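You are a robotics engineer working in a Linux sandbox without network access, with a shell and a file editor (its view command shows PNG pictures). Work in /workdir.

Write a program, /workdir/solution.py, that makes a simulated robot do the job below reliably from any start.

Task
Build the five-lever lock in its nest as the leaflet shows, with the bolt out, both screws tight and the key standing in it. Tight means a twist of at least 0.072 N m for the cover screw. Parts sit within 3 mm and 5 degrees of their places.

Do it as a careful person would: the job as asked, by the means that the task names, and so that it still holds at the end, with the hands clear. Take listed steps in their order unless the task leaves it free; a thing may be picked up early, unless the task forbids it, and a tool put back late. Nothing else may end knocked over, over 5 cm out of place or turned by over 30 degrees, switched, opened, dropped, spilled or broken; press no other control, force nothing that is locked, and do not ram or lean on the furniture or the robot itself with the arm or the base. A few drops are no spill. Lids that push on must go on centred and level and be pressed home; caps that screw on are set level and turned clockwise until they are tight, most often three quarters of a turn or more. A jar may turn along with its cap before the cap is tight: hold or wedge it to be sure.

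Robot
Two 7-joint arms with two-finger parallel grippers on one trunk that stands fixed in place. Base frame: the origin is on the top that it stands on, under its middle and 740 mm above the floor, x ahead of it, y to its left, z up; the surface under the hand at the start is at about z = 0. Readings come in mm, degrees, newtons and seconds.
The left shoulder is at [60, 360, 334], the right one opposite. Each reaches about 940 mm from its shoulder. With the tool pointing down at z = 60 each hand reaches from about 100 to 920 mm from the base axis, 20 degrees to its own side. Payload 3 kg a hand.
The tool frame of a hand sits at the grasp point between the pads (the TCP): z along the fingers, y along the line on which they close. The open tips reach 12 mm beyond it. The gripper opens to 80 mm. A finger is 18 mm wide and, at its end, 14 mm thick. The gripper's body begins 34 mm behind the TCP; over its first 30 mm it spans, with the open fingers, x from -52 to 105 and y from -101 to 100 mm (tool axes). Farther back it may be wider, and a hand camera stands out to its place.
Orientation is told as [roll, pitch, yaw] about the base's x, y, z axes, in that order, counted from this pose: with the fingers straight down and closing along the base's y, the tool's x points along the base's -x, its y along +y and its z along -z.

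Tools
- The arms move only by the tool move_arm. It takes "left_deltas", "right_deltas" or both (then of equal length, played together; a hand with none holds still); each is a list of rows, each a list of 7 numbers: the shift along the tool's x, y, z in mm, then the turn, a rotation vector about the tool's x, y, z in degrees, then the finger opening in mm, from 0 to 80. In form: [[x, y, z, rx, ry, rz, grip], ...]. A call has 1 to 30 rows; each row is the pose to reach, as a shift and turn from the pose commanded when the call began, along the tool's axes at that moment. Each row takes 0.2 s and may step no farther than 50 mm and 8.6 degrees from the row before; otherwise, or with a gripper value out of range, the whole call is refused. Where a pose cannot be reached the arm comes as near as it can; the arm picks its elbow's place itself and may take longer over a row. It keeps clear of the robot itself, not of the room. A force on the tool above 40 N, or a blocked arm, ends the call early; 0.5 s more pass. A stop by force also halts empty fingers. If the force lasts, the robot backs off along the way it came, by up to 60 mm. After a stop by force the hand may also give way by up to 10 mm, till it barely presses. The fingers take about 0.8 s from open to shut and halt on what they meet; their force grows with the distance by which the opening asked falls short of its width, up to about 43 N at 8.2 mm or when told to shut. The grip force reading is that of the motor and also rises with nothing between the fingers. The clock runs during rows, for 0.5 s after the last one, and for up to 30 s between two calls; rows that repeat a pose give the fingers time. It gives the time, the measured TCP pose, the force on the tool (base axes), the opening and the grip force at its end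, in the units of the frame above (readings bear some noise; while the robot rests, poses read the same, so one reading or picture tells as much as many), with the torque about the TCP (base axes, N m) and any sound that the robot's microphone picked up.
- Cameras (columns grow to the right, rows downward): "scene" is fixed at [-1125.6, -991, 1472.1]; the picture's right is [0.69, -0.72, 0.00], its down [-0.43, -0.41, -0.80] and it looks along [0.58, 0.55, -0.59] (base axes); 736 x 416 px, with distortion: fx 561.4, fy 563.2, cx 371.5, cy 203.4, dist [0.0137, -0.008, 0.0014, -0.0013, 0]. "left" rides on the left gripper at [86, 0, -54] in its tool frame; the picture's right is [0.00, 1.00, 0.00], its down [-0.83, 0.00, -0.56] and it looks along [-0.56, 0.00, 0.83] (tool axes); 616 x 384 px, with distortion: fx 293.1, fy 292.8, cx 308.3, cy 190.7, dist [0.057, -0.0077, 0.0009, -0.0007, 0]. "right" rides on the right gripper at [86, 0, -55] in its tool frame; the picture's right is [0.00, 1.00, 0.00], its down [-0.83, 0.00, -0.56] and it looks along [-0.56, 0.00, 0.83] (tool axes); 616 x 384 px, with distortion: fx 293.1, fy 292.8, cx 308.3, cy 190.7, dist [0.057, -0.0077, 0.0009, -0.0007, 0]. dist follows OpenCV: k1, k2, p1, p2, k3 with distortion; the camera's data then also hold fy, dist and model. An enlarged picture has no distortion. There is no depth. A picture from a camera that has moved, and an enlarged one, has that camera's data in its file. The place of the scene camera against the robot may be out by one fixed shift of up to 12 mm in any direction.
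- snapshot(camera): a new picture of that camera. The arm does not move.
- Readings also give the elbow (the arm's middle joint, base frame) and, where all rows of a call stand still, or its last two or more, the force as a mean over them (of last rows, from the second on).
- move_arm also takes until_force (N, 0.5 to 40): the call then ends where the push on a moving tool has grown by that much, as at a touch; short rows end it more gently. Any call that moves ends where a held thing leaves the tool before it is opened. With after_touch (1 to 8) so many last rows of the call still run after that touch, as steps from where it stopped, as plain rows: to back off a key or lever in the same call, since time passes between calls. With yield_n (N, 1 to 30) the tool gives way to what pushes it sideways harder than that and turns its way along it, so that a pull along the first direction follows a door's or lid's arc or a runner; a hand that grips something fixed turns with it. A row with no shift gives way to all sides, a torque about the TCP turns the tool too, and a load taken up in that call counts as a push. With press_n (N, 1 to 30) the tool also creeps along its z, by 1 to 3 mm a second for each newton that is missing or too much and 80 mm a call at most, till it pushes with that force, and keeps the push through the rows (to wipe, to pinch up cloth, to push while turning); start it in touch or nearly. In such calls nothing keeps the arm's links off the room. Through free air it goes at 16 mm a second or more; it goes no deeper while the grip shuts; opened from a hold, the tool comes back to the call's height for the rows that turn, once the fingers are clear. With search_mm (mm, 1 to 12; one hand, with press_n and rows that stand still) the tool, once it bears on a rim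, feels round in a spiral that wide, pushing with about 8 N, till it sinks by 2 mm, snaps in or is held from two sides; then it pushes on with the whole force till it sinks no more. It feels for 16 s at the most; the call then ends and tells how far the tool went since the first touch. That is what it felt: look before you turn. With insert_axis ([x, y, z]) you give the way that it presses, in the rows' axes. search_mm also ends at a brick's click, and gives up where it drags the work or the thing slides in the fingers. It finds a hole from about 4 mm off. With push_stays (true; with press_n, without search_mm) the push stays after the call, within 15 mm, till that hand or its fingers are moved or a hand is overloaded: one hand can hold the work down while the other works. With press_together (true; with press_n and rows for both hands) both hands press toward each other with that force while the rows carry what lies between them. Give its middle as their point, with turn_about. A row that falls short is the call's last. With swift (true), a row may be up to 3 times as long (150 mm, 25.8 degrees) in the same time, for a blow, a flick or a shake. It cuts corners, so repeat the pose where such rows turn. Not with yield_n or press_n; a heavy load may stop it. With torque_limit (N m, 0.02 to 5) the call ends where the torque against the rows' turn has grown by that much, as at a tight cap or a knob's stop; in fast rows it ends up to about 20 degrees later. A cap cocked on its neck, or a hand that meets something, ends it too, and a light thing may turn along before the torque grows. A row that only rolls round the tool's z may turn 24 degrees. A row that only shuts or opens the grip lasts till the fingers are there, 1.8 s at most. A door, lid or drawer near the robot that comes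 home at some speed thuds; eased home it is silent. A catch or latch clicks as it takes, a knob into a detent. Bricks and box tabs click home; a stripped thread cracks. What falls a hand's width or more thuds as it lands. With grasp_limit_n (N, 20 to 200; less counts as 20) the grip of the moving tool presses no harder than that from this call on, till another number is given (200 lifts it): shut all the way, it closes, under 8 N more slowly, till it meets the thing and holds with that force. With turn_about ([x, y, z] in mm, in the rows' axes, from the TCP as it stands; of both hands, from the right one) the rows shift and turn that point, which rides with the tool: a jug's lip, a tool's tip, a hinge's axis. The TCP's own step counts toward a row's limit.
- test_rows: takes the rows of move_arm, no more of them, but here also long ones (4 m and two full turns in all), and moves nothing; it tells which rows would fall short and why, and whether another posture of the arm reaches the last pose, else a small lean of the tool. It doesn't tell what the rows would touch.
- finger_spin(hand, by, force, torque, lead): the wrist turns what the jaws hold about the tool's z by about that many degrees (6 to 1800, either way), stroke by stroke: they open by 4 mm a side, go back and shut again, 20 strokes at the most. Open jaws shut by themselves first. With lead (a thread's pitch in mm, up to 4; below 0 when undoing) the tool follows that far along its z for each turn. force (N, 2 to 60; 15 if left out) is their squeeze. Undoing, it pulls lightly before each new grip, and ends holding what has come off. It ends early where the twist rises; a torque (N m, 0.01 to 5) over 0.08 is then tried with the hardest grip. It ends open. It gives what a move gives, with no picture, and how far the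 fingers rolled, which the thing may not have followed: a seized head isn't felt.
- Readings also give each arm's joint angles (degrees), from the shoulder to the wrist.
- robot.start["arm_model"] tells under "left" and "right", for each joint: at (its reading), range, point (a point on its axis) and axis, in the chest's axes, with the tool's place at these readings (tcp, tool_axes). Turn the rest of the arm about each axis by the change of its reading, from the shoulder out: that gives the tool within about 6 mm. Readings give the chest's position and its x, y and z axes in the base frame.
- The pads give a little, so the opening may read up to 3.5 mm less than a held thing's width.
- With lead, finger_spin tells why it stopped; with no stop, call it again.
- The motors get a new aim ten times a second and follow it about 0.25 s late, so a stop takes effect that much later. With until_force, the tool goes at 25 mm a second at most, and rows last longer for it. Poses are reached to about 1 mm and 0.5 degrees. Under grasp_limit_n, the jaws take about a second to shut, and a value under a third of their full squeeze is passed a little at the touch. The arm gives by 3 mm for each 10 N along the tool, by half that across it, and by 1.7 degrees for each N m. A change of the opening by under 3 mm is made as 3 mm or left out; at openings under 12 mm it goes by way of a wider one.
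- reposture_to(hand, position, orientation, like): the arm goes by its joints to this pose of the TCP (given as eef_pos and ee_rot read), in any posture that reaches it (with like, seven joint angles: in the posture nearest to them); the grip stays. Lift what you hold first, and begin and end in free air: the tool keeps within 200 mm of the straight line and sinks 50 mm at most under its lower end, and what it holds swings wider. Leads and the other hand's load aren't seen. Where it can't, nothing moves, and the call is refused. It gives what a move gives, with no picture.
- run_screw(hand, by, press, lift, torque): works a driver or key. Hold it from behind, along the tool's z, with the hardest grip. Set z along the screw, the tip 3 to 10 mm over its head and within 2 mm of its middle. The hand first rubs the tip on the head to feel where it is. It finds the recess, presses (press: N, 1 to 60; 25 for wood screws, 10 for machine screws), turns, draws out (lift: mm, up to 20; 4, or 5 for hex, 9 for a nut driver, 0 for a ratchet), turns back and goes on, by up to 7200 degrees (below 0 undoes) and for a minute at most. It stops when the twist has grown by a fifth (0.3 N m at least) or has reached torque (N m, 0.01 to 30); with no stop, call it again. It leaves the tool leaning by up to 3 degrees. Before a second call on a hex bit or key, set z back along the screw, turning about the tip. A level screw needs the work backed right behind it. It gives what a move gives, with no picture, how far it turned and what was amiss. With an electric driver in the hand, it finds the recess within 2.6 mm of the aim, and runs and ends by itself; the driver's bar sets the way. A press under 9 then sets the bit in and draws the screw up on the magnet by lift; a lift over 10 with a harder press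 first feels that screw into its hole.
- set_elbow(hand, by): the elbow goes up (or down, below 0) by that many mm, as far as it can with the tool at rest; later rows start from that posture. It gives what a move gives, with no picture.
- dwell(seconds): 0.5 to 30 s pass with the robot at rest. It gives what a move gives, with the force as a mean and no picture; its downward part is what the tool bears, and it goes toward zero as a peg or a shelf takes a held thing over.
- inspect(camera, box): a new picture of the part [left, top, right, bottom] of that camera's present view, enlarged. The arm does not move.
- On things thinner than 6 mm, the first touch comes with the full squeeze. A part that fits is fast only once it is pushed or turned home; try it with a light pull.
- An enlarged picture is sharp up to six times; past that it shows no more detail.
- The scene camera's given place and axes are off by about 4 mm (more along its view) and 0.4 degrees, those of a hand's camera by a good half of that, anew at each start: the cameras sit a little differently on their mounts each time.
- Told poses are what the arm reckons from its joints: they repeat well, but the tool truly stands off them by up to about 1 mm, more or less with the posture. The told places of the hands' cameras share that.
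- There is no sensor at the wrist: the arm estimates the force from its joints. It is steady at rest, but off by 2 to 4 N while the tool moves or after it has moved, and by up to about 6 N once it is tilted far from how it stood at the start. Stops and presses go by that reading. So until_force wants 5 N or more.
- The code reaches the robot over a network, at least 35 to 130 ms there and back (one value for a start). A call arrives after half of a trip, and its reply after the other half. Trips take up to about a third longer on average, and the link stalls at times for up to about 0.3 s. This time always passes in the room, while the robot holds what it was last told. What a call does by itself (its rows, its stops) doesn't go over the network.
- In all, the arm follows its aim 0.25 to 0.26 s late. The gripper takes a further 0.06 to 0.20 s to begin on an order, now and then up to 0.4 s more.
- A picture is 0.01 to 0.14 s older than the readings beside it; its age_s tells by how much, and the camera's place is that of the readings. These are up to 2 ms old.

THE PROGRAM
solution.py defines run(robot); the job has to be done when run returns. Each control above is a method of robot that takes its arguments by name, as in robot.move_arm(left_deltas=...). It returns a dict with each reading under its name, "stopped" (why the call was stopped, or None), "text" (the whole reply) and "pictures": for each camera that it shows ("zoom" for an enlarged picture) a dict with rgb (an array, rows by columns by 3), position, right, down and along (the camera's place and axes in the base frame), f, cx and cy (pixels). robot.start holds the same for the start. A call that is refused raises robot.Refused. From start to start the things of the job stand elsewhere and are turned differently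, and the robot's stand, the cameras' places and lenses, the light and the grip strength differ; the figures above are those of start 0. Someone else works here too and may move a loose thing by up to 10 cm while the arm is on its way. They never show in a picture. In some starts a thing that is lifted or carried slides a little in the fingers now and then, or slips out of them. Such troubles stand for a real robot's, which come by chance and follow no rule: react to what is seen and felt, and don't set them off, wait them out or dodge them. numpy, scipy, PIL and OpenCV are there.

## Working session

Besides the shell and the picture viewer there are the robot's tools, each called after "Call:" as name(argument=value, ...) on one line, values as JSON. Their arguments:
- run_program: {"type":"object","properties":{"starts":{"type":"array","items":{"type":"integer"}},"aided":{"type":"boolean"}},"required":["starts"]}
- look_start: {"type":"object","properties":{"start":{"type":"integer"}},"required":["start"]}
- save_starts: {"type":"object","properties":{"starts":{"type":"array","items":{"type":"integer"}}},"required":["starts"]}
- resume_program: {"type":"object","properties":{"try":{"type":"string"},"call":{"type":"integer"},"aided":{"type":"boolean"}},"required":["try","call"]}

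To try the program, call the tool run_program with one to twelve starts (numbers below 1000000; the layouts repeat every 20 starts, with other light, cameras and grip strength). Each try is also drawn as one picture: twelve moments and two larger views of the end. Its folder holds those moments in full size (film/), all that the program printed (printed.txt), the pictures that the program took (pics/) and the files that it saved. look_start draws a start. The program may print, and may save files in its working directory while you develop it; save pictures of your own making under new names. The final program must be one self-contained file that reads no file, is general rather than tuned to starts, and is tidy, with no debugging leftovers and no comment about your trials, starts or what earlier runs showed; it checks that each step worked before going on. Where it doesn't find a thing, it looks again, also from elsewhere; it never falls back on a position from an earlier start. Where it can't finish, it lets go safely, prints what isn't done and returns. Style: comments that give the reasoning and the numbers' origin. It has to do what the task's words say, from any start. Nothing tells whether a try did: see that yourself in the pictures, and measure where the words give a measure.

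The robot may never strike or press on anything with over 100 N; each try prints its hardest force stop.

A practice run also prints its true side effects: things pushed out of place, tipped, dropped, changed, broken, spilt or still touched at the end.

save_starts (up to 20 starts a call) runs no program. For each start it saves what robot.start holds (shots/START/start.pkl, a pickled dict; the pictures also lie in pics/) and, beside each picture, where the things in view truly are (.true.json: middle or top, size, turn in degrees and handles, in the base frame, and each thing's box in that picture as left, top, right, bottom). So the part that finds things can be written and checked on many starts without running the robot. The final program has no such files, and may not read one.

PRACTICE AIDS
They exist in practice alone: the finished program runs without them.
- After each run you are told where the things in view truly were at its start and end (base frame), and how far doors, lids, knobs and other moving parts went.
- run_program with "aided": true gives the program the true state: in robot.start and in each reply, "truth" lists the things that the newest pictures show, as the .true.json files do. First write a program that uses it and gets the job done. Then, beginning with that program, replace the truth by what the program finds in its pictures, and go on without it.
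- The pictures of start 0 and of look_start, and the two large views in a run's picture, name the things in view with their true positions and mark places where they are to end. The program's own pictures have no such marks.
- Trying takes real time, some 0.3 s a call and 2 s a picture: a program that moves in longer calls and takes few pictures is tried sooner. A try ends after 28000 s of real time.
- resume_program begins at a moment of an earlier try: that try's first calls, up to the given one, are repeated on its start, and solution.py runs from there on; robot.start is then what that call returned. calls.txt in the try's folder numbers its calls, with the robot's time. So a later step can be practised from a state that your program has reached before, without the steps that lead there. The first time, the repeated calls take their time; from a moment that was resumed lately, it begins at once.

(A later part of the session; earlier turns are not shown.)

```bash
cd /workdir; cat src/50_hand.py
```

```text
# ----------------------------------------------------------------------------------------------
# One hand: moving, gripping and looking
# ----------------------------------------------------------------------------------------------

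class Trouble(Exception):
    """A step did not work."""


class Arm:
    """The chain of joints, from the robot's own model; it foretells how the controller will move them."""

    def __init__(self, start, side, tool):
        model, chest = start['arm_model'][side], frame(start['chest position'], np.transpose(start['chest axes']))
        self.at, self.limits, self.tool = np.array(model['at']), np.array(model['range']), tool
        self.points, self.axes = apply(chest, model['point']), np.array(model['axis']) @ chest[:3, :3].T

    def place(self, joints):
        """The tool's pose, and a point on each joint's axis and its direction."""
        T, points, axes = np.eye(4), [], []
        turns = Rotation.from_rotvec(self.axes * (joints - self.at)[:, None], degrees=True).as_matrix()
        for point, axis, R in zip(self.points, self.axes, turns):
            points.append(apply(T, point))
            axes.append(T[:3, :3] @ axis)
            T = T @ frame(point - R @ point, R)
        return T @ self.tool, np.array(points), np.array(axes)

    def toward(self, joints, target, third=None):
        """A step of the joints toward the target: the smallest one, or one that also sets joint 3."""
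        T, points, axes = self.place(joints)
        J = np.r_[np.cross(axes, T[:3, 3] - points).T / 1000, axes.T]
        miss = np.r_[(target - T)[:3, 3] / 1000, Rotation.from_matrix(target[:3, :3] @ T[:3, :3].T).as_rotvec()]
        if third is not None:
            J, miss = np.r_[J, np.eye(7)[2:3]], np.r_[miss, math.radians(third - joints[2])]
        return joints + np.degrees(J.T @ np.linalg.solve(J @ J.T + 1e-5 * np.eye(len(J)), miss))

    def follow(self, joints, poses):
        """The joints along a way.  The controller always takes the smallest step, so the elbow drifts."""
        track = [joints]
        for A, B in zip(poses, poses[1:]):
            for T in steps(A, B, 30, 6):
                track.append(self.toward(track[-1], T))
        return track

    def swivelled(self, joints, third):
        """The posture with the tool where it is and joint 3 at this angle."""
        target = self.place(joints)[0]
        if abs(joints[2]) > 90:  # the shoulder has flipped over: joints 1 and 3 turned by half give the same elbow
            joints = joints * (1, -1, 1, 1, 1, 1, 1) + math.copysign(180, joints[2]) * np.array([1, 0, -1, 0, 0, 0, 0])
        for angle in [*np.linspace(joints[2], third, 12), third, third]:
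            joints = self.toward(joints, target, angle)
        return joints


class Hand:
    def __init__(self, robot, side):
        self.robot, self.side = robot, side
        self.sign = 1 if side == 'left' else -1
        self.read(robot.start)
        self.arm = Arm(robot.start, side, self.pose)
        self.shoulder = self.arm.points[1]
        self.aim = self.pose  # the commanded pose, which rows count from
        self.opening = 80.0
        self.part = self.held = None  # what it holds, and that part's pose in the tool's frame
        picture = robot.start['pictures'][side]
        self.mount = self.told_mount = inv(self.pose) @ told_camera(picture)
        self.focal, self.centre = picture['f'], np.array([picture['cx'], picture['cy']])
        self.picture_size = np.array(picture['rgb'].shape[1::-1])

    def read(self, reply):
        self.reply = reply
        _clock[0] = reply['time_s']; note_truth(reply)  #DEV
        self.pose = tool_pose(reply[self.side + '_eef_pos'], *reply[self.side + '_ee_rot'])
        self.gap = reply[self.side + '_finger_gap']
        self.joints = np.array(reply[self.side + '_joint angles'])

    def robot_time(self): return _clock[0]  #DEV

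    # -- where it can go

    def polar(self, T):
        """Bearing and distance from the shoulder, height, the wrist's roll (about joint 7), pitch and roll."""
        dx, dy = T[:2, 3] - self.shoulder[:2]
        bearing = math.degrees(math.atan2(dy, dx))
        yaw, pitch, roll = Rotation.from_matrix((T @ DOWN)[:3, :3]).as_euler('ZYX', degrees=True)
        return np.array([bearing, math.hypot(dx, dy), T[2, 3], (self.sign * (yaw - bearing) + 225) % 360 - 225, pitch, roll])

    def from_polar(self, v):
        bearing, distance, z, twist, pitch, roll = v
        x, y = self.shoulder[:2] + distance * turn(rz=bearing)[:2, 0]
        return tool_pose((x, y, z), roll, pitch, bearing + self.sign * twist)

    def wrist(self, T):
        """The wrist's middle: 207 mm behind the TCP, and 88 mm aside toward the shoulder."""
        behind = apply(T, (0, 0, -207))
        aside = (self.shoulder - behind) * (1, 1, 0)
        aside -= T[:3, 2] * (aside @ T[:3, 2])
        return behind + 88 * aside / np.linalg.norm(aside)

    def strain(self, T):
        """0 where the arm is at ease, and growing toward its limits.

        The elbow's range keeps the wrist 205 to 719 mm from the shoulder; joint 7 ends at -209 and 119 degrees.
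        """
        span, twist = np.linalg.norm(self.wrist(T) - self.shoulder), self.polar(T)[3]
        if not (200 < span < 715 and -212 < twist < 122):
            return math.inf
        return max(0, 260 - span, span - 655) / 15 + max(0, abs(twist + 45) - 125) / 12

    def body(self, T, opening, loaded=True):
        """Padded points on the hand, its wrist and its load, with the tool at T."""
        points = [moved(T, hand_skin(round(opening))), padded([self.wrist(T)], 58)]
        if self.part and loaded:
            points.append(padded(apply(T @ self.held, self.part.shape.points[::3]), 0))
        return np.concatenate(points)

    def links(self, joints):
        """Padded points along the forearm; the elbow's housing stands out by 110 mm."""
        _, _, bend, elbow, wrist, _, _ = self.arm.place(joints)[1]
        return np.c_[[bend, *np.linspace(elbow, wrist, 6)], [110, *np.linspace(110, 60, 6)]]

    def arc_way(self, A, B, height, pace, sag=0):
        """Poses from above A to above B, at least so high, round the shoulder and within the wrist's range.

        Halfway they are drawn in toward the shoulder by sag.
        """
        a, b = self.polar(A), self.polar(B)
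        a[2], b[2] = max(a[2], height), max(b[2], height)
        length = math.hypot(math.radians(b[0] - a[0]) * max(a[1], b[1]), *(b - a)[1:3], 3 * sag)
        angle = math.hypot(b[0] - a[0] + self.sign * (b[3] - a[3]), *(b - a)[4:])
        n = max(1, math.ceil(length / pace), math.ceil(angle / (pace / 5)))
        return [self.from_polar(a + (b - a) * t - np.eye(6)[1] * sag * math.sin(math.pi * t)) for t in np.linspace(0, 1, n + 1)]

    def can_follow(self, poses):
        """Ask the controller whether the arm gets through these poses."""
        poses = [poses[round(i)] for i in np.linspace(0, len(poses) - 1, min(30, len(poses)))]
        try:
            text = self.robot.test_rows(**self.rows(poses, [self.opening] * len(poses)))['text']
        except self.robot.Refused as refusal:
            log('   refused', refusal)  #DEV
            return False
        if 'every row is in reach' not in text: log('   test', self.side, text[:230].replace('\n', ' '))  #DEV
        return 'every row is in reach' in text

    # -- moving

    def rows(self, poses, openings):
        rows, spin = [], np.zeros(3)
        for T, opening in zip(poses, openings):
            v = to_six(inv(self.aim) @ T)
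            long_way = v[3:] * (1 - 360 / max(np.linalg.norm(v[3:]), 1))  # a turn may go on past 180 degrees
            spin = min(v[3:], long_way, key=lambda r: np.linalg.norm(r - spin))
            rows.append([float(a) for a in (*v[:3], *spin, opening)])
        return {self.side + '_deltas': rows}

    def play(self, poses, openings=None, **options):
        """Run rows through these poses, 20 a call so that no call turns the tool by 180 degrees.

        Returns whether the last pose was reached.
        """
        openings = np.clip(np.broadcast_to(self.opening if openings is None else openings, len(poses)), 0, 80)
        for i in range(0, len(poses), 20):
            self.read(self.robot.move_arm(**self.rows(poses[i:i + 20], openings[i:i + 20]), **options))
            self.aim, self.opening = poses[i:i + 20][-1], openings[i:i + 20][-1]
            off, angle = apart(self.aim, self.pose)
            if self.reply['stopped'] or off > 3 or angle > 1.5: show(self, '   !')  #DEV
            if self.reply['stopped'] or off > 2.5 or angle > 1:
                self.aim = self.pose
            if self.part and self.gap < self.grip_width - 2.5:
                self.part.pose, self.part.sure = self.pose @ self.held, False
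                lost, self.part = self.part, None
                raise Trouble('the %s slipped out of the fingers' % lost.name)
            if self.reply['stopped'] or off > 8 or angle > 3:
                return False
        return True

    def move(self, target, pace=40.0, **options):
        return self.play(steps(self.aim, target, pace), **options)

    def go(self, target, pace=40.0):
        if not self.move(target, pace):
            raise Trouble('the %s arm was stopped' % self.side)

    def rise(self, dz, pace=15.0):
        self.go(raised(self.aim, dz), pace)

    def grip(self, opening, **options):
        self.play([self.aim] * 3, opening, **options)

    def settle(self, T, within):
        """Go to T and work off what the joints' friction leaves sideways (about 0.5 mm a move)."""
        self.go(T, 10)
        for _ in range(4):
            miss = T[:3, 3] - self.pose[:3, 3]
            if np.hypot(*miss[:2]) <= within:
                break
            log('      settle', miss)  #DEV
            self.go(shift(*(0.7 * miss)) @ self.aim)

    def lower(self, z, pace=2.0, enough=math.inf):
        """Go straight down till the TCP is at z or something is touched; return how far it fell short.

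        The force reading wavers, so after a touch more than enough mm short it goes on while it gains ground.
        """
        while True:
            before = self.pose[2, 3]
            end = raised(self.aim, z - before)
            near = raised(end, np.clip(before - z, 0, 3))  # a fingertip meets the bench hard unless it creeps
            self.play(steps(self.aim, near, pace) + steps(near, end, 1), until_force=6)
            if self.pose[2, 3] - z < enough or self.pose[2, 3] > before - 0.7:
                break
        return self.pose[2, 3] - z

    def feel_in(self):
        """Press down lightly and feel round till what is held sinks in."""
        down = [float(v) for v in -self.aim[2, :3]]
        self.play([self.aim] * 3, press_n=8, search_mm=3, insert_axis=down)
        show(self, '   felt')  #DEV
        self.aim = self.pose

    def reposture(self, joints):
        """Change the arm's posture with the tool where it is.  Near the other arm that is refused, and nothing moves."""
        yaw, pitch, roll = Rotation.from_matrix((self.aim @ DOWN)[:3, :3]).as_euler('ZYX', degrees=True).tolist()
        with contextlib.suppress(self.robot.Refused):
            self.read(self.robot.reposture_to(hand=self.side, position=self.aim[:3, 3].tolist(),
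                                              orientation=[roll, pitch, yaw], like=joints.tolist()))
        if self.reply['stopped'] or apart(self.aim, self.pose)[0] > 2.5:
            self.aim = self.pose

    # -- looking

    def sees(self, T, points, opening):
        """The share of these points that the camera would see with the tool at T."""
        P = apply(inv(T), points)
        Q = apply(inv(self.mount), P)
        inside = (np.abs(self.focal * Q[:, :2] / Q[:, 2:]) < self.picture_size / 2 - 15).all(1)
        return (inside & ~jaws_shape(round(opening)).hides(P, self.mount[:3, 3], -0.9)).mean()

    def picture(self, lo, hi):
        """An enlarged picture that holds this window of the camera's view."""
        lo, hi = np.clip(lo, 0, self.picture_size), np.clip(hi, 0, self.picture_size)
        size = self.picture_size * np.clip(((hi - lo) / self.picture_size).max(), 1 / 6, 1)
        lo = np.clip((lo + hi - size) / 2, 0, self.picture_size - size)
        reply = self.robot.inspect(camera=self.side, box=[int(v) for v in (*lo, *(lo + size))])
        picture = reply['pictures']['zoom']
        note_truth(reply)  #DEV
        tool = told_camera(picture) @ inv(self.told_mount)
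        return View(picture, tool @ self.mount, self, tool)

    def look(self, points, margin=5.0):
        """An enlarged picture that holds these points with so many mm round them."""
        Q = apply(inv(self.pose @ self.mount), points)
        depth = np.maximum(Q[:, 2:], 20)
        pixels, pad = self.centre + self.focal * Q[:, :2] / depth, self.focal * margin / depth
        return self.picture((pixels - pad).min(0), (pixels + pad).max(0))

    def panorama(self):
        """The whole view at twice the sharpness, put together from its quarters."""
        size = self.picture_size
        whole = {'rgb': np.zeros((*2 * size[::-1], 3), np.uint8), 'f': 2 * self.focal, 'cx': size[0], 'cy': size[1]}
        for corner in itertools.product((0, 0.48), repeat=2):
            tile = self.picture(size * corner, size * np.add(corner, 0.52))
            k = whole['f'] / tile.focal
            cv2.warpAffine(tile.rgb, np.c_[k * np.eye(2), size - k * tile.centre], tuple(2 * size), whole['rgb'],
                           cv2.INTER_LINEAR, cv2.BORDER_TRANSPARENT)
        return View(whole, tile.eye, self, tile.tool)

    def calibrate(self):
        """Find where the camera truly sits (some 5 mm and 0.3 degrees off at most) from its view of the open pads."""
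        views = [self.look([apply(self.pose, (2, side * 46, 3))], 23) for side in (-1, 1)]
        pads = copy.copy(jaws_shape(self.gap))
        pads.solids = []
        for view in views:
            view.eye, view.screens = self.told_mount, []

        def fitted(views, T):
            return refine(views, pads, T, (3, 3, 3, 0.25, 0.25, 0.25), (2.5, 1.5, 1.0, 0.6, 0.4, 0.3, 0.2),
                          about=frame(self.told_mount[:3, 3]))

        # One pad first: with the distance wrong, a fit to both would cling to one of them.
        guesses = [shift(*(depth * self.told_mount[:3, 2])) for depth in (0, -4, 4)]
        fit = best(fitted(views, fitted([view], T).pose)
                   for view in views for _, T in scan(view, pads, guesses, 9, 0.3, 2, plane=self.told_mount))
        log('calibrate', self.side, to_six(fit.pose), 'q %.2f' % fit.quality)  #DEV
        if fit.quality > 0.8:
            self.mount = inv(fit.pose) @ self.told_mount
        return fit.quality > 0.8
```

```bash
cd /workdir; cat src/60_find.py
```

```text
# ----------------------------------------------------------------------------------------------
# The workplace: getting about and finding things
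# ----------------------------------------------------------------------------------------------

LYING = (3, 3, 0.7, 0.25, 0.25, 5)  # the arm's own error leaves the bench's height and tilt a little open
ANYHOW = (3, 3, 4, 8, 8, 5)
SEEN = 0.5  # true fits show 0.6 to 0.95 of the expected edges, false ones under 0.45


class Workplace:
    def __init__(self, robot):
        self.hands = self.left, self.right = Hand(robot, 'left'), Hand(robot, 'right')
        self.leaflet, self.carton = Thing('leaflet', LEAFLET, 8), Thing('carton', CARTON, 4)
        self.nest, self.case = Thing('nest', NEST), Thing('case', CASE, 2.5)
        self.rack, self.block = Thing('rack', RACK), Thing('key block', BLOCK, 2.5)
        self.driver = Thing('screwdriver', DRIVER, rests=[shift(z=6) @ turn(ry=87)])
        self.bolt, self.levers, self.curtain, self.cover, self.screws, self.key = lock_parts()
        self.parts = [self.bolt, *self.levers, self.curtain, self.cover, *self.screws, self.key]
        self.tall = [self.leaflet, self.carton, Thing('mast', MAST, pose=np.eye(4))]
        self.tall += [Thing('arm', ARM_FOOT, pose=shift(*hand.shoulder[:2]) @ shift(-10)) for hand in self.hands]
        self.room = Room([*self.tall, self.nest, self.case, self.rack, self.block, self.driver, *self.parts])
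        self.done = set()  # the parts that are in the lock
        self.sightings = []  # all poses at which the case has been seen

    # -- getting about

    def way(self, hand, A, B, opening):
        """Poses from A up, across as low as is clear, and down to B; None if there is no way.

        A load travels low, so that it comes to no harm if it slips.
        """
        low, wanted = (min(A[2, 3], B[2, 3]), 10) if hand.part else (70, 25)

        def wall_room(sag):
            return min(35, *(self.room.to_walls(hand.body(T, opening)) for T in hand.arc_way(A, B, low, 60, sag))) - sag / 3

        sag = max(range(0, 201, 25), key=wall_room)
        for room, top in ((wanted, low + 160), (3, 450)):
            for height in np.arange(low, top, 12):
                across = hand.arc_way(A, B, height, 20, sag)
                if all(self.room.clearance(hand.body(T, opening), hand.part) >= room for T in across):
                    return hand.arc_way(A, B, height, 25 if hand.part else 40, sag)
        return None

    def elbow_room(self, hand, joints):
        return Room((self.leaflet, self.carton), self.room.corner).clearance(hand.links(joints))

    def awkwardness(self, hand, joints):
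        """0 with the elbow straight above the arm and the links clear of everything; 1 is uneasy."""
        _, shoulder, _, elbow, wrist, _, _ = hand.arm.place(joints)[1]
        across = np.cross(wrist - shoulder, Z)
        aside = (elbow - shoulder) @ across / np.linalg.norm(across)
        spare = np.minimum(joints - hand.arm.limits[:, 0], hand.arm.limits[:, 1] - joints)
        return (aside / 110) ** 2 + np.maximum(0, 5 - spare).sum() / 5 + max(0, 20 - self.elbow_room(hand, joints)) / 7

    def easiest(self, hand, joints, poses):
        """The joints' track through these poses and its awkwardness, after a change of posture at the first if that pays."""
        def tried(start, effort):
            track = hand.arm.follow(start, poses)
            return max(self.awkwardness(hand, q) for q in track[::-2]) + (track[-1][2] / 70) ** 2 + effort, track

        options = [tried(joints, 0)]
        for third in (0, -25, 25, -50, 50):
            if min(cost for cost, _ in options) > (1.2 if hand.part else 0.6):
                start = hand.arm.swivelled(joints, third)
                # On the way there the tool strays by about 10 mm for 40 degrees of joint 3.
                strays = [hand.arm.place(q)[0] for q in np.linspace(joints, start, 5)]
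                room = min(self.room.clearance(hand.body(T, hand.opening), hand.part) for T in strays[1:4])
                if apart(strays[-1], strays[0])[0] < 1 and room > 5:
                    options.append(tried(start, 0.3))
        return min(options, key=lambda option: option[0])

    def limber(self, hand, poses):
        """Give the arm, in free air, the posture from which it gets through these poses most easily.

        Returns whether it is at ease then.
        """
        cost, track = self.easiest(hand, hand.joints, [hand.aim, *poses])
        if track[0] is not hand.joints:
            q = hand.joints  #DEV
            hand.reposture(track[0])
            log('   limber', hand.side, '%.1f' % cost, q.round(), hand.joints.round(), 'REFUSED' if abs(hand.joints - track[0]).max() > 12 else '')  #DEV
        elif cost > 1.5: log('   awkward', hand.side, '%.1f' % cost, hand.joints.round())  #DEV
        return cost < 1.5 and abs(hand.joints - track[0]).max() < 12

    def travel(self, hand, target, opening=None):
        """Bring the tool to the target by a clear way, mending the arm's posture as it drifts."""
        opening = hand.opening if opening is None else opening
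        across = self.way(hand, hand.aim, target, max(opening, hand.opening))
        if across is None:
            raise Trouble('there is no clear way for the %s hand' % hand.side)
        pace = 25 if hand.part else 45
        up = steps(hand.aim, across[0], pace) + [across[0]]  # a repeated row keeps the arm from cutting the corner
        poses = up + [T for A, B in zip(across, across[1:]) for T in steps(A, B, 48, 8.4)]
        poses += [across[-1]] + steps(across[-1], target, pace)
        openings = [hand.opening] * len(up) + [opening] * (len(poses) - len(up))
        while poses:
            n = 8 if self.limber(hand, poses) else 4  # a few rows at a time: the controller also swerves from the other arm
            track = hand.arm.follow(hand.joints, [hand.aim, *poses[:n]])
            room = [self.elbow_room(hand, joints) for joints in track]
            if min(room) < min(0, room[0] - 2):  # nothing would stop a forearm that hits a wall
                raise Trouble('there is no room for the %s elbow' % hand.side)
            if not hand.play(poses[:n], openings[:n]):
                raise Trouble('the %s arm was stopped on its way' % hand.side)
            if abs(track[-1] - hand.joints).max() > 12: log('   foretold', track[-1].round(), hand.joints.round())  #DEV
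            poses, openings = poses[n:], openings[n:]

    def park(self, hand):
        """The left hand waits high up, since a wall stands at its side; the right one swings outward."""
        home = tool_pose((370, 400, 480)) if hand is self.left else tool_pose((340, -830, 430), yaw=-55)
        if apart(hand.aim, home)[0] > 20:
            self.travel(hand, home, 80)

    def alone(self, hand):
        self.park(self.right if hand is self.left else self.left)

    def reaches(self, hand, targets, opening):
        """Whether the empty hand gets to the first of these poses and on through the others."""
        across = self.way(hand, hand.aim, targets[0], max(opening, hand.opening))
        if across is None:
            return False
        cost, track = self.easiest(hand, hand.joints, [hand.aim, *across, targets[0]])
        if cost > 2.5 + self.awkwardness(hand, hand.joints) or self.easiest(hand, track[-1], targets)[0] > 2.5:
            log('   uneasy', hand.side, '%.1f' % cost, track[-1].round())  #DEV
            return False
        self.alone(hand)
        return hand.can_follow(across[::3] + across[-1:] + list(targets))

    def vantage(self, place, distance):
        """Bring a camera over this place, with room for a step aside; return its hand."""
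        options = []
        for hand, pitch, yaw, more in itertools.product(self.hands, (25, 5), (0, 45, -45, 90, -90), (0, 90)):
            T = tool_pose((0, 0, 0), pitch=pitch, yaw=yaw)
            # The middle of what the fingers leave free lies 25 degrees from the tool's z.
            T[:3, 3] = place - apply(T, hand.mount[:3, 3] + (distance + more) * turn(ry=-25)[:3, 2])
            cost = hand.strain(T) + (25 - pitch) / 15 + abs(yaw) / 60 + more / 40 + apart(hand.aim, T)[0] / 200
            options.append((cost, hand, T))
        for cost, hand, T in sorted(options, key=lambda option: option[0]):
            poses = [T, T @ shift(y=70)]
            if cost < math.inf and all(self.room.clearance(hand.body(P, 80)) > 15 for P in poses) and self.reaches(hand, poses, 80):
                with contextlib.suppress(Trouble):
                    self.travel(hand, T, 80)
                    return hand
        return None

    # -- finding

    def sweep(self, thing, sights, screens, rests=None, keep=3):
        """Search whole areas (x0, x1, y0, y1) of views for a thing; return fits, the best first."""
        shape, cell, peaks = thing.shape, thing.cell, []
        for view, (x0, x1, y0, y1) in sights:
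            mask = view.unexplained(screens)
            nx, ny = (math.ceil(side / min(220 * cell, 320)) for side in (x1 - x0, y1 - y0))
            dx, dy = (x1 - x0) / nx, (y1 - y0) / ny
            for i, j, rest in itertools.product(range(nx), range(ny), thing.rests[:1] if rests is None else rests):
                T = shift(*(np.array([x0 + (i + 0.5) * dx, y0 + (j + 0.5) * dy]) - apply(rest, shape.ball[0])[:2])) @ rest
                peaks += [(*peak, view) for peak in scan(view, shape, spun(shape, T, cell), max(dx, dy) / 2 + 5, cell, keep, mask)]
        fits = []
        for score, T, view in sorted(peaks, key=lambda peak: -peak[0])[:keep]:
            fine = max(cell / 2.5, 0.8)
            T = scan(view, shape, spun(shape, T, fine, math.degrees(2.5 * cell / shape.ball[1])), 3 * cell, fine, 1)[0][1]
            fit = refine([view], shape, T, (cell, cell, 0.1, 0.1, 0.1, 2), np.multiply((2, 1.2, 0.8, 0.5), max(fine, 1)), screens)
            fit.merit = score + fit.quality
            if thing.matches(view, fit.pose):
                fits.append(fit)
        return sorted(fits, key=lambda fit: -fit.merit)

    def closer(self, hand, thing, guesses, reach, spread=LYING, sweep=8, screens=None):
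        """Take an enlarged picture and fit the thing near the guessed poses, turned by up to sweep degrees."""
        shape, screens = thing.shape, self.room.screens(thing) if screens is None else screens
        view = hand.look(np.concatenate([apply(T, shape.points[::5]) for T in guesses]), reach)
        cell = max(thing.cell / 2.5, 1 / view.scale(guesses[0][:3, 3]))
        starts = guesses[:1]
        for group in filter(None, (guesses[:2], guesses[2:])):  # the likeliest two must not be crowded out
            peaks = scan(view, shape, [U for T in group for U in spun(shape, T, cell, sweep)], reach, cell, 6)
            starts += [T for score, T in peaks if score > 0.7 * peaks[0][0]]
        fits = [thing.fit([view], T, spread, screens) for T in starts]
        fit = best(fit for fit in fits if thing.matches(view, fit.pose))
        keep(view, thing.name, fit, screens, 'score %.2f' % peaks[0][0])  #DEV
        return fit

    def stereo(self, hand, part, first, doubt=12):
        """Add a view from the hand's new place to the first fit, whose height may be off by doubt mm."""
        shape, middle = part.shape, part.shape.ball[0]
        ray = apply(first.pose, middle) - first.views[0].eye[:3, 3]
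        guesses = [shift(*(ray * dz / ray[2])) @ first.pose for dz in sorted(np.arange(-doubt, doubt + 0.1, 0.75), key=abs)]
        view = hand.look(np.concatenate([apply(T, shape.points) for T in guesses[-2:]]), 6)
        views, screens = first.views + [view], self.room.screens(part)
        T = part.tidied(max(guesses, key=lambda T: part.likeness(view, T)))
        about = frame(apply(T, middle))
        fit = part.fit(views, T, ANYHOW, screens)
        # Small tilts are measured poorly, and a part lies flat more likely than not.
        up = max((rest[2, :3] for rest in part.rests), key=lambda up: up @ T[2, :3])
        flat = about @ frame(axes=Rotation.align_vectors([Z], [T[:3, :3] @ up])[0].as_matrix()) @ inv(about) @ T
        flat = part.fit(views, flat, (2, 2, 2, 0.25, 0.25, 4), screens)
        fit = flat if flat.quality > fit.quality - 0.04 else fit
        keep(view, part.name + ' stereo', fit, screens, 'flat' if fit is flat else 'TILTED (flat %.2f)' % flat.quality)  #DEV
        if fit.quality < SEEN or self.is_other(part, fit.pose, 6):
            return False
        part.pose, part.sure = part.tidied(fit.pose), True
        gap, ray = self.room.gap_under(part), part.middle() - view.eye[:3, 3]
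        sunk = min(0, apply(part.pose, shape.points)[:, 2].min() + 0.8)
        # Two views tell the height to 0.9 mm, what it lies on to 0.6 mm; and nothing lies below the bench.
        error = 0.65 * gap if fit is flat and abs(gap) < 2.5 else sunk
        part.pose = shift(*(-error * ray / ray[2])) @ part.pose
        return True

    def in_lock(self, T):
        return np.linalg.norm((T - self.case.pose)[:2, 3]) < 62

    def case_view(self, hand):
        view = hand.look(apply(self.case.pose, self.case.shape.points), 4)
        view.screens += [(hand.part.shape, view.tool @ hand.held)] if hand.part else []
        return view

    def refit_case(self, hand, *earlier):
        """Measure the case in the posture at hand, since the arm's error differs by up to 2 mm; return the change.

        The fit starts from the middle of all sightings, so that errors don't add up from one to the next.
        """
        usual = np.median(self.sightings, 0)
        usual = frame(usual[:3, 3]) @ turn(rz=heading(usual))
        shape, views = self.case.shape, [*earlier, self.case_view(hand)]
        screens = self.room.screens(self.case, self.nest, hand.part)
        guesses = [T for view in views for _, T in scan(view, shape, [usual], 3.5, 0.6, 1)] + [usual]
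        fit = best(refine(views, shape, T, (1, 1, 0.4, 0.1, 0.1, 0.2), (1.2, 0.8, 0.5, 0.35, 0.3), screens) for T in guesses)
        for view in earlier: keep_all(view, 'case first', [(shape, fit.pose, (0, 255, 0), screens)], screens)  #DEV
        keep(views[-1], 'case', fit, screens, 'change %s' % to_six(inv(self.case.pose) @ fit.pose))  #DEV
        self.sightings.append(fit.pose if fit.quality > SEEN + 0.1 else usual)
        change = self.sightings[-1] @ inv(self.case.pose)
        for thing in (self.case, self.nest, *self.done):
            thing.pose = change @ thing.pose
        return change

    def screw_guesses(self, sights, part):
        """Screws mirror the bench, so from afar they show as small bright spots rather than by their outline."""
        screens = self.room.screens(part)
        found = [(strength, place) for view, (x0, x1, y0, y1) in sights for strength, place in spots(view, screens)
                 if strength > 0.12 and x0 < place[0] < x1 and y0 < place[1] < y1]
        log('  spots', ' '.join('%.2f(%d,%d)' % (s, *p[:2]) for s, p in found))  #DEV
        return [shift(*place[:2]) @ shift(*-apply(part.rests[0], SCREW.ball[0])[:2]) @ part.rests[0]
                for _, place in sorted(found, key=lambda spot: -spot[0])]

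    def is_other(self, part, T, within):
        """Whether a screw found at T is likely to be the other one, or one of those that fix things to the bench."""
        others = [screw.middle() for screw in self.screws if screw is not part and screw.pose is not None]
        others += [apply(thing.pose, P) for thing in self.room.things if thing.pose is not None for P in thing.shape.fixings]
        return part in self.screws and any(np.hypot(*(P - apply(T, SCREW.ball[0]))[:2]) < within for P in others)

    def survey(self):
        """Look over the whole bench from high up."""
        ahead = []
        for hand in self.hands:
            hand.go(raised(hand.aim, 420 - hand.aim[2, 3]))  # above the leaflet, wherever it stands
        for hand in self.hands:
            hand.go(tool_pose((380, 280 * hand.sign, 420), pitch=-5))
            ahead.append((hand.picture((0, 0), hand.picture_size), (380, 760, *sorted((-50 * hand.sign, 600 * hand.sign)))))
        for hand, y in zip(self.hands, (110, -220)):  # here each camera sees what the other's fingers hide
            hand.go(tool_pose((365, y, 400), pitch=34))
            if not hand.calibrate():
                hand.go(tool_pose((400, y, 400)))
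                hand.calibrate()
                hand.go(tool_pose((365, y, 400), pitch=34))
        for view, _ in ahead:
            view.eye = view.tool @ view.hand.mount
        left, right = self.left.panorama(), self.right.panorama()
        sights = [(left, (20, 600, -55, 560)), (right, (20, 600, -600, -55))]
        crossed = [(right, (20, 600, -55, 250)), (left, (20, 600, -360, -55))]

        def note(thing, *choices, on=None, **options):
            """Search these sets of views in turn; return the hand that saw the thing."""
            for choice in choices:
                fits = self.sweep(thing, choice, self.room.screens(thing, on), **options)
                if fits: log('  survey', thing.name, to_six(fits[0].pose), 'merit %.2f q %.2f' % (fits[0].merit, fits[0].quality))  #DEV
                if fits and fits[0].merit > 0.85:
                    thing.pose, thing.sure = fits[0].pose, True
                    return fits[0].views[0].hand
            return None

        note(self.leaflet, ahead[:1], ahead[1:], sights)
        note(self.carton, ahead[1:], ahead[:1])
        hand = note(self.nest, sights, crossed)
        fit = hand and self.closer(hand, self.case, [self.nest.pose, self.nest.pose @ turn(rz=180)], 6, sweep=2)
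        if not fit or fit.quality < SEEN:
            raise Trouble('the case was not found')
        self.case.pose = self.nest.pose = fit.pose
        self.room.corner = fit.pose @ ROOM_CORNER
        self.sightings.append(fit.pose)
        if note(self.rack, sights, crossed):
            outline = apply(self.rack.pose, RACK.points)
            area = np.c_[outline.min(0), outline.max(0)][:2].ravel()
            for lever in self.levers:
                note(lever, [(left, area)], [(right, area)], on=self.rack, rests=[shift(z=12)], keep=6)
        note(self.cover, sights, crossed)
        hand = note(self.block, sights, crossed)
        if hand:  # the key stands at one end of its block, 3 mm above the bench
            fits = [self.closer(hand, self.key, [self.block.pose @ turn(rz=a) @ shift(25.5, 2, 3)], 6, (2, 2, 1, 2, 2, 3), 5) for a in (0, 180)]
            if best(fits).quality > SEEN:
                self.key.pose, self.key.sure = best(fits).pose, True
        note(self.driver, sights, ahead)
        note(self.bolt, sights, crossed, ahead)
        note(self.curtain, sights, crossed)
        for choice in (sights, crossed):
            guesses = [(T, sight[0].hand) for sight in choice for T in self.screw_guesses([sight], self.screws[1])]
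            for T, hand in sorted(guesses, key=lambda guess: apart(guess[0], self.case.pose)[0]):
                screw = next((screw for screw in self.screws if screw.pose is None), None)
                if screw and not self.is_other(screw, T, 12):
                    fit = self.closer(hand, screw, [T], 9, sweep=180)
                    if fit and fit.quality > SEEN + 0.03:
                        screw.pose, screw.sure = screw.tidied(fit.pose), True
        for view in (left, right): keep_all(view, 'panorama', self.room.screens())  #DEV

    def look_round(self, part, place, reaches, distance=0):
        """Search for a part that may lie anyhow, and on anything, within so many mm of this place."""
        hand = self.vantage(place, distance or 2.3 * max(reaches))
        if hand is None:
            return False
        # Till two views tell the part's height, there is no knowing what else could hide it.
        tall = [(thing.shape, thing.pose) for thing in self.tall if thing.pose is not None]
        fits = []
        for reach in reaches:
            sights = [(hand.look([place], reach + part.shape.ball[1] / 2), np.repeat(place[:2], 2) + (-reach, reach, -reach, reach))]
            keep_round(sights[0], part, self.room.screens(part))  #DEV
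            rests = [raised(rest, z) for rest in part.rests for z in (3, 26)]
            guesses = [fit.pose for fit in self.sweep(part, sights, tall, rests, 8)[:4]]
            if part in self.screws:
                guesses = self.screw_guesses(sights, part)[:2] + guesses
            for T in guesses:
                if not self.is_other(part, T, 6):
                    fit = self.closer(hand, part, self.variants(hand, part, T), 7, ANYHOW, 180 if part in self.screws else 6, tall)
                    fits += [fit] if fit and fit.quality > 0.4 and not self.is_other(part, fit.pose, 5) else []
                if fits and best(fits).quality > 0.8:
                    break
            if fits and best(fits).quality > 0.65:
                break
        if fits:
            hand.go(hand.aim @ shift(y=70))
        found = any(self.stereo(hand, part, fit, 30) for fit in sorted(fits, key=lambda fit: -fit.merit)[:4])
        if found and self.in_lock(part.pose):
            self.refit_case(hand)
        return found

    def variants(self, hand, part, T):
        """Poses that look much like T from where the hand is: tilted, and down on the bench or up on the lock."""
        middle = apply(T, part.shape.ball[0])
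        ray = middle - (hand.pose @ hand.mount)[:3, 3]
        if part in self.screws:
            poses = [frame(middle) @ turn(ry=a) @ frame(-SCREW.ball[0]) for a in (77, 0, 20, 38, 56, 100, 180)]
        else:
            tilts = [(0, 0)] + [(a * x, a * y) for a in (14, 30) for x, y in arc(0, 0, 1, n=6)]
            poses = [frame(middle) @ turn(*tilt) @ frame(-middle) @ T for tilt in tilts]
        return [shift(*(ray * (z - apply(U, part.shape.points)[:, 2].min()) / ray[2])) @ U for U in poses for z in (4, 26)]

    def locate(self, part):
        """Find a part again: near where it was (it may have been moved by 100 mm), else anywhere."""
        start = self.case.middle() if part.pose is None else part.middle()
        if part.pose is not None and self.look_round(part, np.r_[start[:2], 10], (45, 125)):
            return
        places = [np.array([x, self.case.pose[1, 3] + y, 10.0]) for x in (170, 400) for y in (-400, -150, 100, 350)]
        for place in sorted(places, key=lambda place: np.linalg.norm(place - start)):
            if self.look_round(part, place, (140,)):
                return
        part.pose = None
        raise Trouble('the %s was not found' % part.name)
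```

```bash
cd /workdir; sed -n 1,290p src/70_job.py
```

```text
# ----------------------------------------------------------------------------------------------
# The job
# ----------------------------------------------------------------------------------------------

Plan = collections.namedtuple('Plan', 'hand hold sign pitch goal cost')
TRIES = 15  # for each step; a mishap takes one to four of them


class Job(Workplace):
    def __init__(self, robot):
        super().__init__(robot)
        self.tried = collections.Counter()  # a cost on what has been tried before, so that the next try differs
        self.misses = 0  # grasps in a row that failed
        # Both screws are started before either is tightened, so that the cover can still give way to the second.
        self.todo = [('put in', part) for part in self.parts]
        self.todo[-1:-1] = [('tighten', screw) for screw in self.screws]

    # -- planning a grasp

    def opening_for(self, plan, part, G):
        """The widest opening that leaves the fingers room at G, and that room."""
        # Raised a little: the tips may stop on what the part lies on, and the part may seem sunk into that.
        G = raised(G, part.sink + 1.8 + np.clip(-self.room.gap_under(part), 0, 3))
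        shut = self.room.clearance(plan.hand.body(G, plan.hold.width), part) + 1  # no wall between pad and part
        options = []
        for more in (14, 9) if plan.hold.skew else (14, 9, 5, 3):
            opening = max(plan.hold.width + more, 14)
            room = min(shut, self.room.clearance(plan.hand.body(G, opening), part)) if shut > 0 else shut
            options.append((min(room, 2) + more / 14, opening, room))
        return max(options)[1:]

    def hover(self, part, G):
        """The pose over G at which the fingertips are 20 mm above the part."""
        return raised(G, apply(part.pose, part.shape.points)[:, 2].max() - apply(G, PAD)[:, 2].min() + 20)

    def first_look(self, hand, part, hover, opening):
        """A pose beside the hover, for a second line of sight that the fingers don't block."""
        ahead, aside = np.cross(hover[:3, 1], Z), hover[:3, 1]
        points = apply(part.pose, part.shape.points[::7])

        def cost(T):
            a, b = ((U @ hand.mount)[:3, 3] - part.middle() for U in (T, hover))
            parallax = math.degrees(math.atan2(np.linalg.norm(np.cross(a, b)), a @ b))
            return (hand.strain(T) - 10 * hand.sees(T, points, opening) + max(0, 10 - parallax)
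                    + max(0, 12 - self.room.clearance(hand.body(T, opening))))

        steps_aside = (45 * ahead, 40 * aside, -40 * aside, -35 * ahead, 20 * ahead + 30 * aside, 20 * ahead - 30 * aside, 30 * Z)
        return min((shift(*(step + (0, 0, 15))) @ hover for step in steps_aside), key=cost)

    def entry(self, part, goal):
        """How far above the goal a carried part arrives: 6 mm over all that stands round it."""
        top = RIM if self.in_lock(goal) else 0
        return max(top + 6 - apply(goal, part.shape.points)[:, 2].min(), part.entry + 3 if self.in_lock(goal) else 0)

    def plans(self, part, goals):
        """All ways to bring the part to one of the goals (pose, cost) in a single grasp, the best first."""
        queue, count = [], itertools.count()
        for (rank, hold), sign, (order, pitch) in itertools.product(enumerate(part.holds), (1, -1), enumerate(part.pitches)):
            if abs((part.pose[:3, :3] @ hold.axis)[2]) > 0.55 or abs(pitch) > hold.steepest:
                continue
            G = grasp(part, hold, sign, pitch)
            for hand in self.hands:
                cost = 1.5 * rank + 0.3 * order + hand.strain(G) + apart(hand.aim, G)[0] / 1000
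                cost += self.tried[part, hand, hold, sign]
                queue.append((cost, next(count), Plan(hand, hold, sign, pitch, None, None), G, None))
        heapq.heapify(queue)
        # Clearance takes time to work out, so each part of the cost is added only when a plan comes up.
        while queue and queue[0][0] < math.inf:
            cost, _, plan, G, P = heapq.heappop(queue)
            hand = plan.hand
            if plan.cost is not None:
                yield plan, G, P
                continue
            room = self.opening_for(plan, part, G)[1] if P is None else self.room_at_goal(plan, part, P)
            cost += max(0, 3 - room)
            if room > 0.3 and P is not None:
                heapq.heappush(queue, (cost, next(count), plan._replace(cost=cost), G, P))
            elif room > 0.3:
                for goal, extra in goals:
                    P = goal @ inv(part.pose) @ grasp(part, dataclasses.replace(plan.hold, skew=0), plan.sign, plan.pitch)
                    leaning = lean(P @ DOWN)
                    if abs(P[2, 1]) < 0.5 and leaning < (62 if self.in_lock(goal) else 78):
                        extra += hand.strain(P) + abs(hand.polar(P)[3] - hand.polar(G)[3]) / 200 + max(0, leaning - 50) / 10
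                        heapq.heappush(queue, (cost + extra, next(count), plan._replace(goal=goal), G, P))

    def room_at_goal(self, plan, part, P):
        """The room round the hand once it has let go; the pads give by 1 mm in all, and they may just touch."""
        opening = plan.hold.width - 1 + part.slack
        return self.room.clearance(plan.hand.body(raised(P, part.let_go + 0.5), opening, loaded=False), part) + 1

    def plan(self, part, goals):
        """The best plan that the controller agrees with."""
        barred = set()
        for plan, G, P in itertools.islice((way for way in self.plans(part, goals) if way[0][:4] not in barred), 24):
            hand, opening = plan.hand, self.opening_for(plan, part, G)[0]
            log('  plan', part.name, plan.hand.side, 'hold', plan.hold.point, 'pitch', plan.pitch, 'yaw', round(heading(G @ DOWN)), '->', round(heading(P @ DOWN)), 'lean', round(lean(P @ DOWN)), 'cost %.1f' % plan.cost, 'room %.1f %.1f' % (self.opening_for(plan, part, G)[1], self.room_at_goal(plan, part, P)), '' if self.in_lock(plan.goal) else to_six(plan.goal))  #DEV
            route = [self.first_look(hand, part, self.hover(part, G), opening), *self.route(plan, part, G)]
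            if self.reaches(hand, route, opening):
                return plan
            if not self.reaches(hand, route[:3], opening):
                barred.add(plan[:4])
        return None

    def route(self, plan, part, G):
        """The tool's rough way from above the grasp G to the goal."""
        hover, P = self.hover(part, G), plan.goal @ inv(part.pose) @ G
        return [hover, G, *plan.hand.arc_way(hover, raised(P, self.entry(part, plan.goal)), 0, 80), P]

    def cost_from(self, part, T, goals):
        """What the best plan would cost if the part lay at T."""
        pose, part.pose = part.pose, T
        cost = next((plan.cost for plan, _, _ in self.plans(part, goals)), 30)
        part.pose = pose
        return cost

    def spare_place(self, part):
        """The middle of the nearest patch of bench with room for the part and the fingers."""
        ring = np.array([(x, y, 1) for r in (0.5, 1) for x, y in arc(0, 0, r * (part.shape.ball[1] + 25), n=16)])

        def worth(place):
            # The hand's body reaches 110 mm to the sides, and only the tall things come up to it.
            room = min(thing.shape.distance(apply(inv(thing.pose), place + ring)).min() - 90 * (thing in self.tall)
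                       for thing in self.room.things if thing.pose is not None and thing is not part)
            return min(room, 30) - np.linalg.norm(place - part.middle()) / 30

        return max((np.array([x, y, 0.0]) for x in range(160, 461, 30) for y in range(-330, 331, 30)), key=worth)

    def spare_goals(self, part, flats, onward):
        """Ways to put the part down on the bench, each with the cost of taking it on from there to the onward goals."""
        place, goals = self.spare_place(part), []
        for flat, yaw in itertools.product(flats, range(0, 360, 30)):
            spot = frame(place) @ turn(rz=yaw) @ shift(*-apply(flat, part.shape.ball[0])[:2])
            cost = self.cost_from(part, spot @ flat, onward)
            goals += [(spot @ T, cost + tilt / 20) for T, tilt in part.set_downs(flat)]
        return goals

    # -- moving a part

    def pick(self, part, plan):
        hand, hold = plan.hand, plan.hold

        def aim():
            G = grasp(part, hold, plan.sign, plan.pitch)
            opening, room = self.opening_for(plan, part, G)
            if room < 0 or hand.strain(G) == math.inf:
                raise Trouble('the %s needs another grasp' % part.name)
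            return G, opening

        G, opening = aim()
        self.travel(hand, self.first_look(hand, part, self.hover(part, G), opening), opening)
        self.limber(hand, self.route(plan, part, G))
        part.sure = False
        fit = self.closer(hand, part, [part.pose], 14, (3, 3, 1.5, 1.5, 1.5, 5), 180 if part in self.screws else 10)
        if fit is None or fit.quality < SEEN:
            raise Trouble('the %s is not where it was' % part.name)
        turned = apart(part.pose, part.tidied(fit.pose))[1] > 20
        part.pose, part.sure = part.tidied(fit.pose), True
        if turned:
            raise Trouble('the %s lies another way round' % part.name)
        hand.go(self.hover(part, aim()[0]))
        part.sure = False
        if not self.stereo(hand, part, fit):
            raise Trouble('the %s is not where it was' % part.name)
        G, opening = aim()
        hover = self.hover(part, G)
        hand.move(hover, openings=opening)
        hand.settle(raised(G, min(12, hover[2, 3] - G[2, 3] - 18)), min(0.9, (opening - hold.width) / 7))
        part.sure = False
        enough = max(part.sink + 2, hold.below - 2.5)  # the tips may stop on what it lies on, or hold it less deep
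        short = hand.lower(G[2, 3], 3, enough)
        if short > enough:
            raise Trouble('the fingers met something above the %s' % part.name)
        if hand.reply['stopped']:
            hand.rise(0.3)
        # Shutting centres the part and squares it to the pads.
        held = inv(hand.pose) @ part.pose
        point, axis = apply(held, hold.point), held[:3, :3] @ hold.axis * plan.sign
        square = frame(point * (1, 0, 1), Rotation.align_vectors([Y], [axis])[0].as_matrix()) @ frame(-point)
        hand.grip(0, grasp_limit_n=part.squeeze)
        show(hand, '  grip short %.1f off %s' % (short, (inv(G) @ hand.pose)[:3, 3]))  #DEV
        if not -3.5 < hand.gap - hold.width < 1.5 or hand.gap < 1:
            raise Trouble('the fingers did not shut on the %s' % part.name)
        hand.part, hand.held, hand.grip_width = part, square @ held, hand.gap
        hand.rise(hover[2, 3] - G[2, 3] - 5, 10)

    def measure(self, hand, hold):
        """See how the part sits in the fingers now."""
        part, shape = hand.part, hand.part.shape
        view = hand.look(apply(hand.pose @ hand.held, shape.points), 6)
        guess, screens = view.tool @ hand.held, self.room.screens(part)
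        point = apply(guess, hold.point)
        x, _, z = apply(inv(view.tool), point) - hand.mount[:3, 3]
        about = frame(point, view.tool[:3, :3]) @ turn(ry=math.degrees(math.atan2(x, z)))  # z along the line of sight
        # One picture tells distance poorly, so that is kept from before the grasp unless the part has slid.
        fit = refine([view], shape, guess, (1, 0.5, 0.1, 1.5, 3, 1.5), screens=screens, about=about)
        guesses = [about @ shift(z=dz) @ turn(ry=a) @ inv(about) @ guess for dz in {0, -part.doubt, part.doubt}
                   for a in (0, -4, 4, -8, 8, -14, 14, -22, 22)]
        guesses += [guess @ frame(hold.point) @ turn(*(a * axis)) @ inv(frame(hold.point))
                    for axis in part.rolls for a in range(-30, 31, 3)]
        peaks = scan(view, shape, guesses, 8, max(part.cell / 3, 1 / view.scale(point)), 4, plane=about)
        slid = best(refine([view], shape, T, (2, 0.5, 0.1 + 0.7 * part.doubt, 2, 5, 2), screens=screens, about=about) for _, T in peaks)
        if slid.quality > fit.quality + 0.06:
            fit = slid
        keep(view, part.name + ' held', fit, screens, 'change %s slid q %.2f %s' % (to_six(inv(about) @ fit.pose @ inv(guess) @ about), slid.quality, to_six(inv(about) @ slid.pose @ inv(guess) @ about)))  #DEV
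        if fit.quality < 0.4:
            raise Trouble('the %s is not seen in the fingers' % part.name)
        hand.held = inv(view.tool) @ fit.pose

    def arrive(self, hand, part, goal):
        """Bring the part over its place in the lock, measuring the case on the way; return the corrected goal.

        It takes two views to tell the distance, and from straight above the cover would hide the whole case.
        """
        arrival, wide = raised(goal @ inv(hand.held), self.entry(part, goal)), 85 if part is self.cover else 40
        sides = sorted((raised(arrival @ shift(y=y), 15) for y in (-wide, wide)), key=lambda T: apart(hand.aim, T)[0])
        sides = [T for T in sides if hand.strain(T) < math.inf and self.room.clearance(hand.body(T, hand.gap), part) > 5]
        *firsts, last = sides if sides and part is self.cover else sides[:1] + [arrival]
        views = []
        for T in firsts:
            self.travel(hand, T)
            views.append(self.case_view(hand))
        self.travel(hand, last)
        goal = self.refit_case(hand, *views) @ goal
        if last is not arrival:
            self.travel(hand, raised(goal @ inv(hand.held), self.entry(part, goal)))
        return goal

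    def put_down(self, part, plan):
        hand = plan.hand
        self.travel(hand, raised(plan.goal @ inv(hand.held), self.entry(part, plan.goal)))
        self.measure(hand, plan.hold)
        P = self.tool_for(plan, part, plan.goal)
        hand.settle(raised(P, 4), 2)
        hand.lower(P[2, 3] - 2)

    def put_in(self, part, plan):
        hand, goal = plan.hand, plan.goal
        for enough in (1.3, 1.3, 2.2):  # the last time, the look afterwards has to decide
            goal = self.arrive(hand, part, goal)
            self.measure(hand, plan.hold)
            P = self.tool_for(plan, part, goal)
            hand.settle(raised(P, part.entry), 0.45)
            P = raised(P, part.let_go)
            if self.peck(hand, P) if part in self.screws else self.seat(hand, P, 0 if part.let_go else 1) < enough:
                return
            hand.rise(P[2, 3] + self.entry(part, goal) - hand.aim[2, 3], 5)
        raise Trouble('the %s does not go into its place' % part.name)

    def tool_for(self, plan, part, goal):
        """The tool's pose that brings the part, as it sits in the fingers now, to the goal; the hand goes over it."""
        hand = plan.hand
        P = part.nearest_goal(goal, hand.pose @ hand.held) @ inv(hand.held)
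        if self.room_at_goal(plan, part, P) < -1.5:
            raise Trouble('the %s has slid too far in the fingers' % part.name)
        arrival = raised(P, self.entry(part, goal))
        if apart(hand.aim, arrival)[0] > 3 or apart(hand.aim, arrival)[1] > 2:
            hand.go(arrival, 10)
        return P

    def seat(self, hand, P, beyond):
        """Bring the tool down to P, feeling round for the way if the load catches; return how far it fell short."""
        if hand.lower(P[2, 3] - beyond, enough=1.3 + beyond) > 1.3 + beyond:
            log('  seat caught', (hand.pose - P)[:3, 3])  #DEV
            hand.feel_in()
        miss = (P - hand.pose)[:3, 3]
        log('  seat off', -miss)  #DEV
        if miss[2] > -1.3 and np.hypot(*miss[:2]) > 2:  # feeling round has dragged it along
            hand.move(shift(*miss[:2], 1) @ hand.aim, 2)
        return -miss[2]

    def peck(self, hand, P):
        """A screw that is dragged tips over in the fingers, so its hole is found by pecking; return whether it is in.

        The hole catches the tip from 1 mm off.  Most pecks lie along the line of sight, which is least
        sure.  On the cover the tip stops 3 to 4.5 mm short; in the hole it goes on till a fingertip
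        meets the cover, and the screw drops the rest of the way once it is let go.
        """
        ahead, aside, highest = np.cross(P[:3, 1], Z), P[:3, 1], 0
        for a, b in ((0, 0), (1.5, 0), (-1.5, 0), (3, 0), (-3, 0), (0.7, 1.2), (0.7, -1.2), (-0.7, 1.2), (-0.7, -1.2), (4.5, 0), (-4.5, 0)):
            if highest:
                hand.rise(P[2, 3] + 6.5 - hand.pose[2, 3])
                hand.settle(raised(shift(*(a * ahead + b * aside)) @ P, 6.5), 0.4)
            short = hand.lower(P[2, 3] - 1, enough=2) - 1
            log('  peck', (a, b), 'off', (hand.pose - P)[:3, 3])  #DEV
            if short < np.clip(highest - 1, 2.6, 3.2):
                return True
            highest = max(highest, short)
        return False

    def release(self, hand):
```

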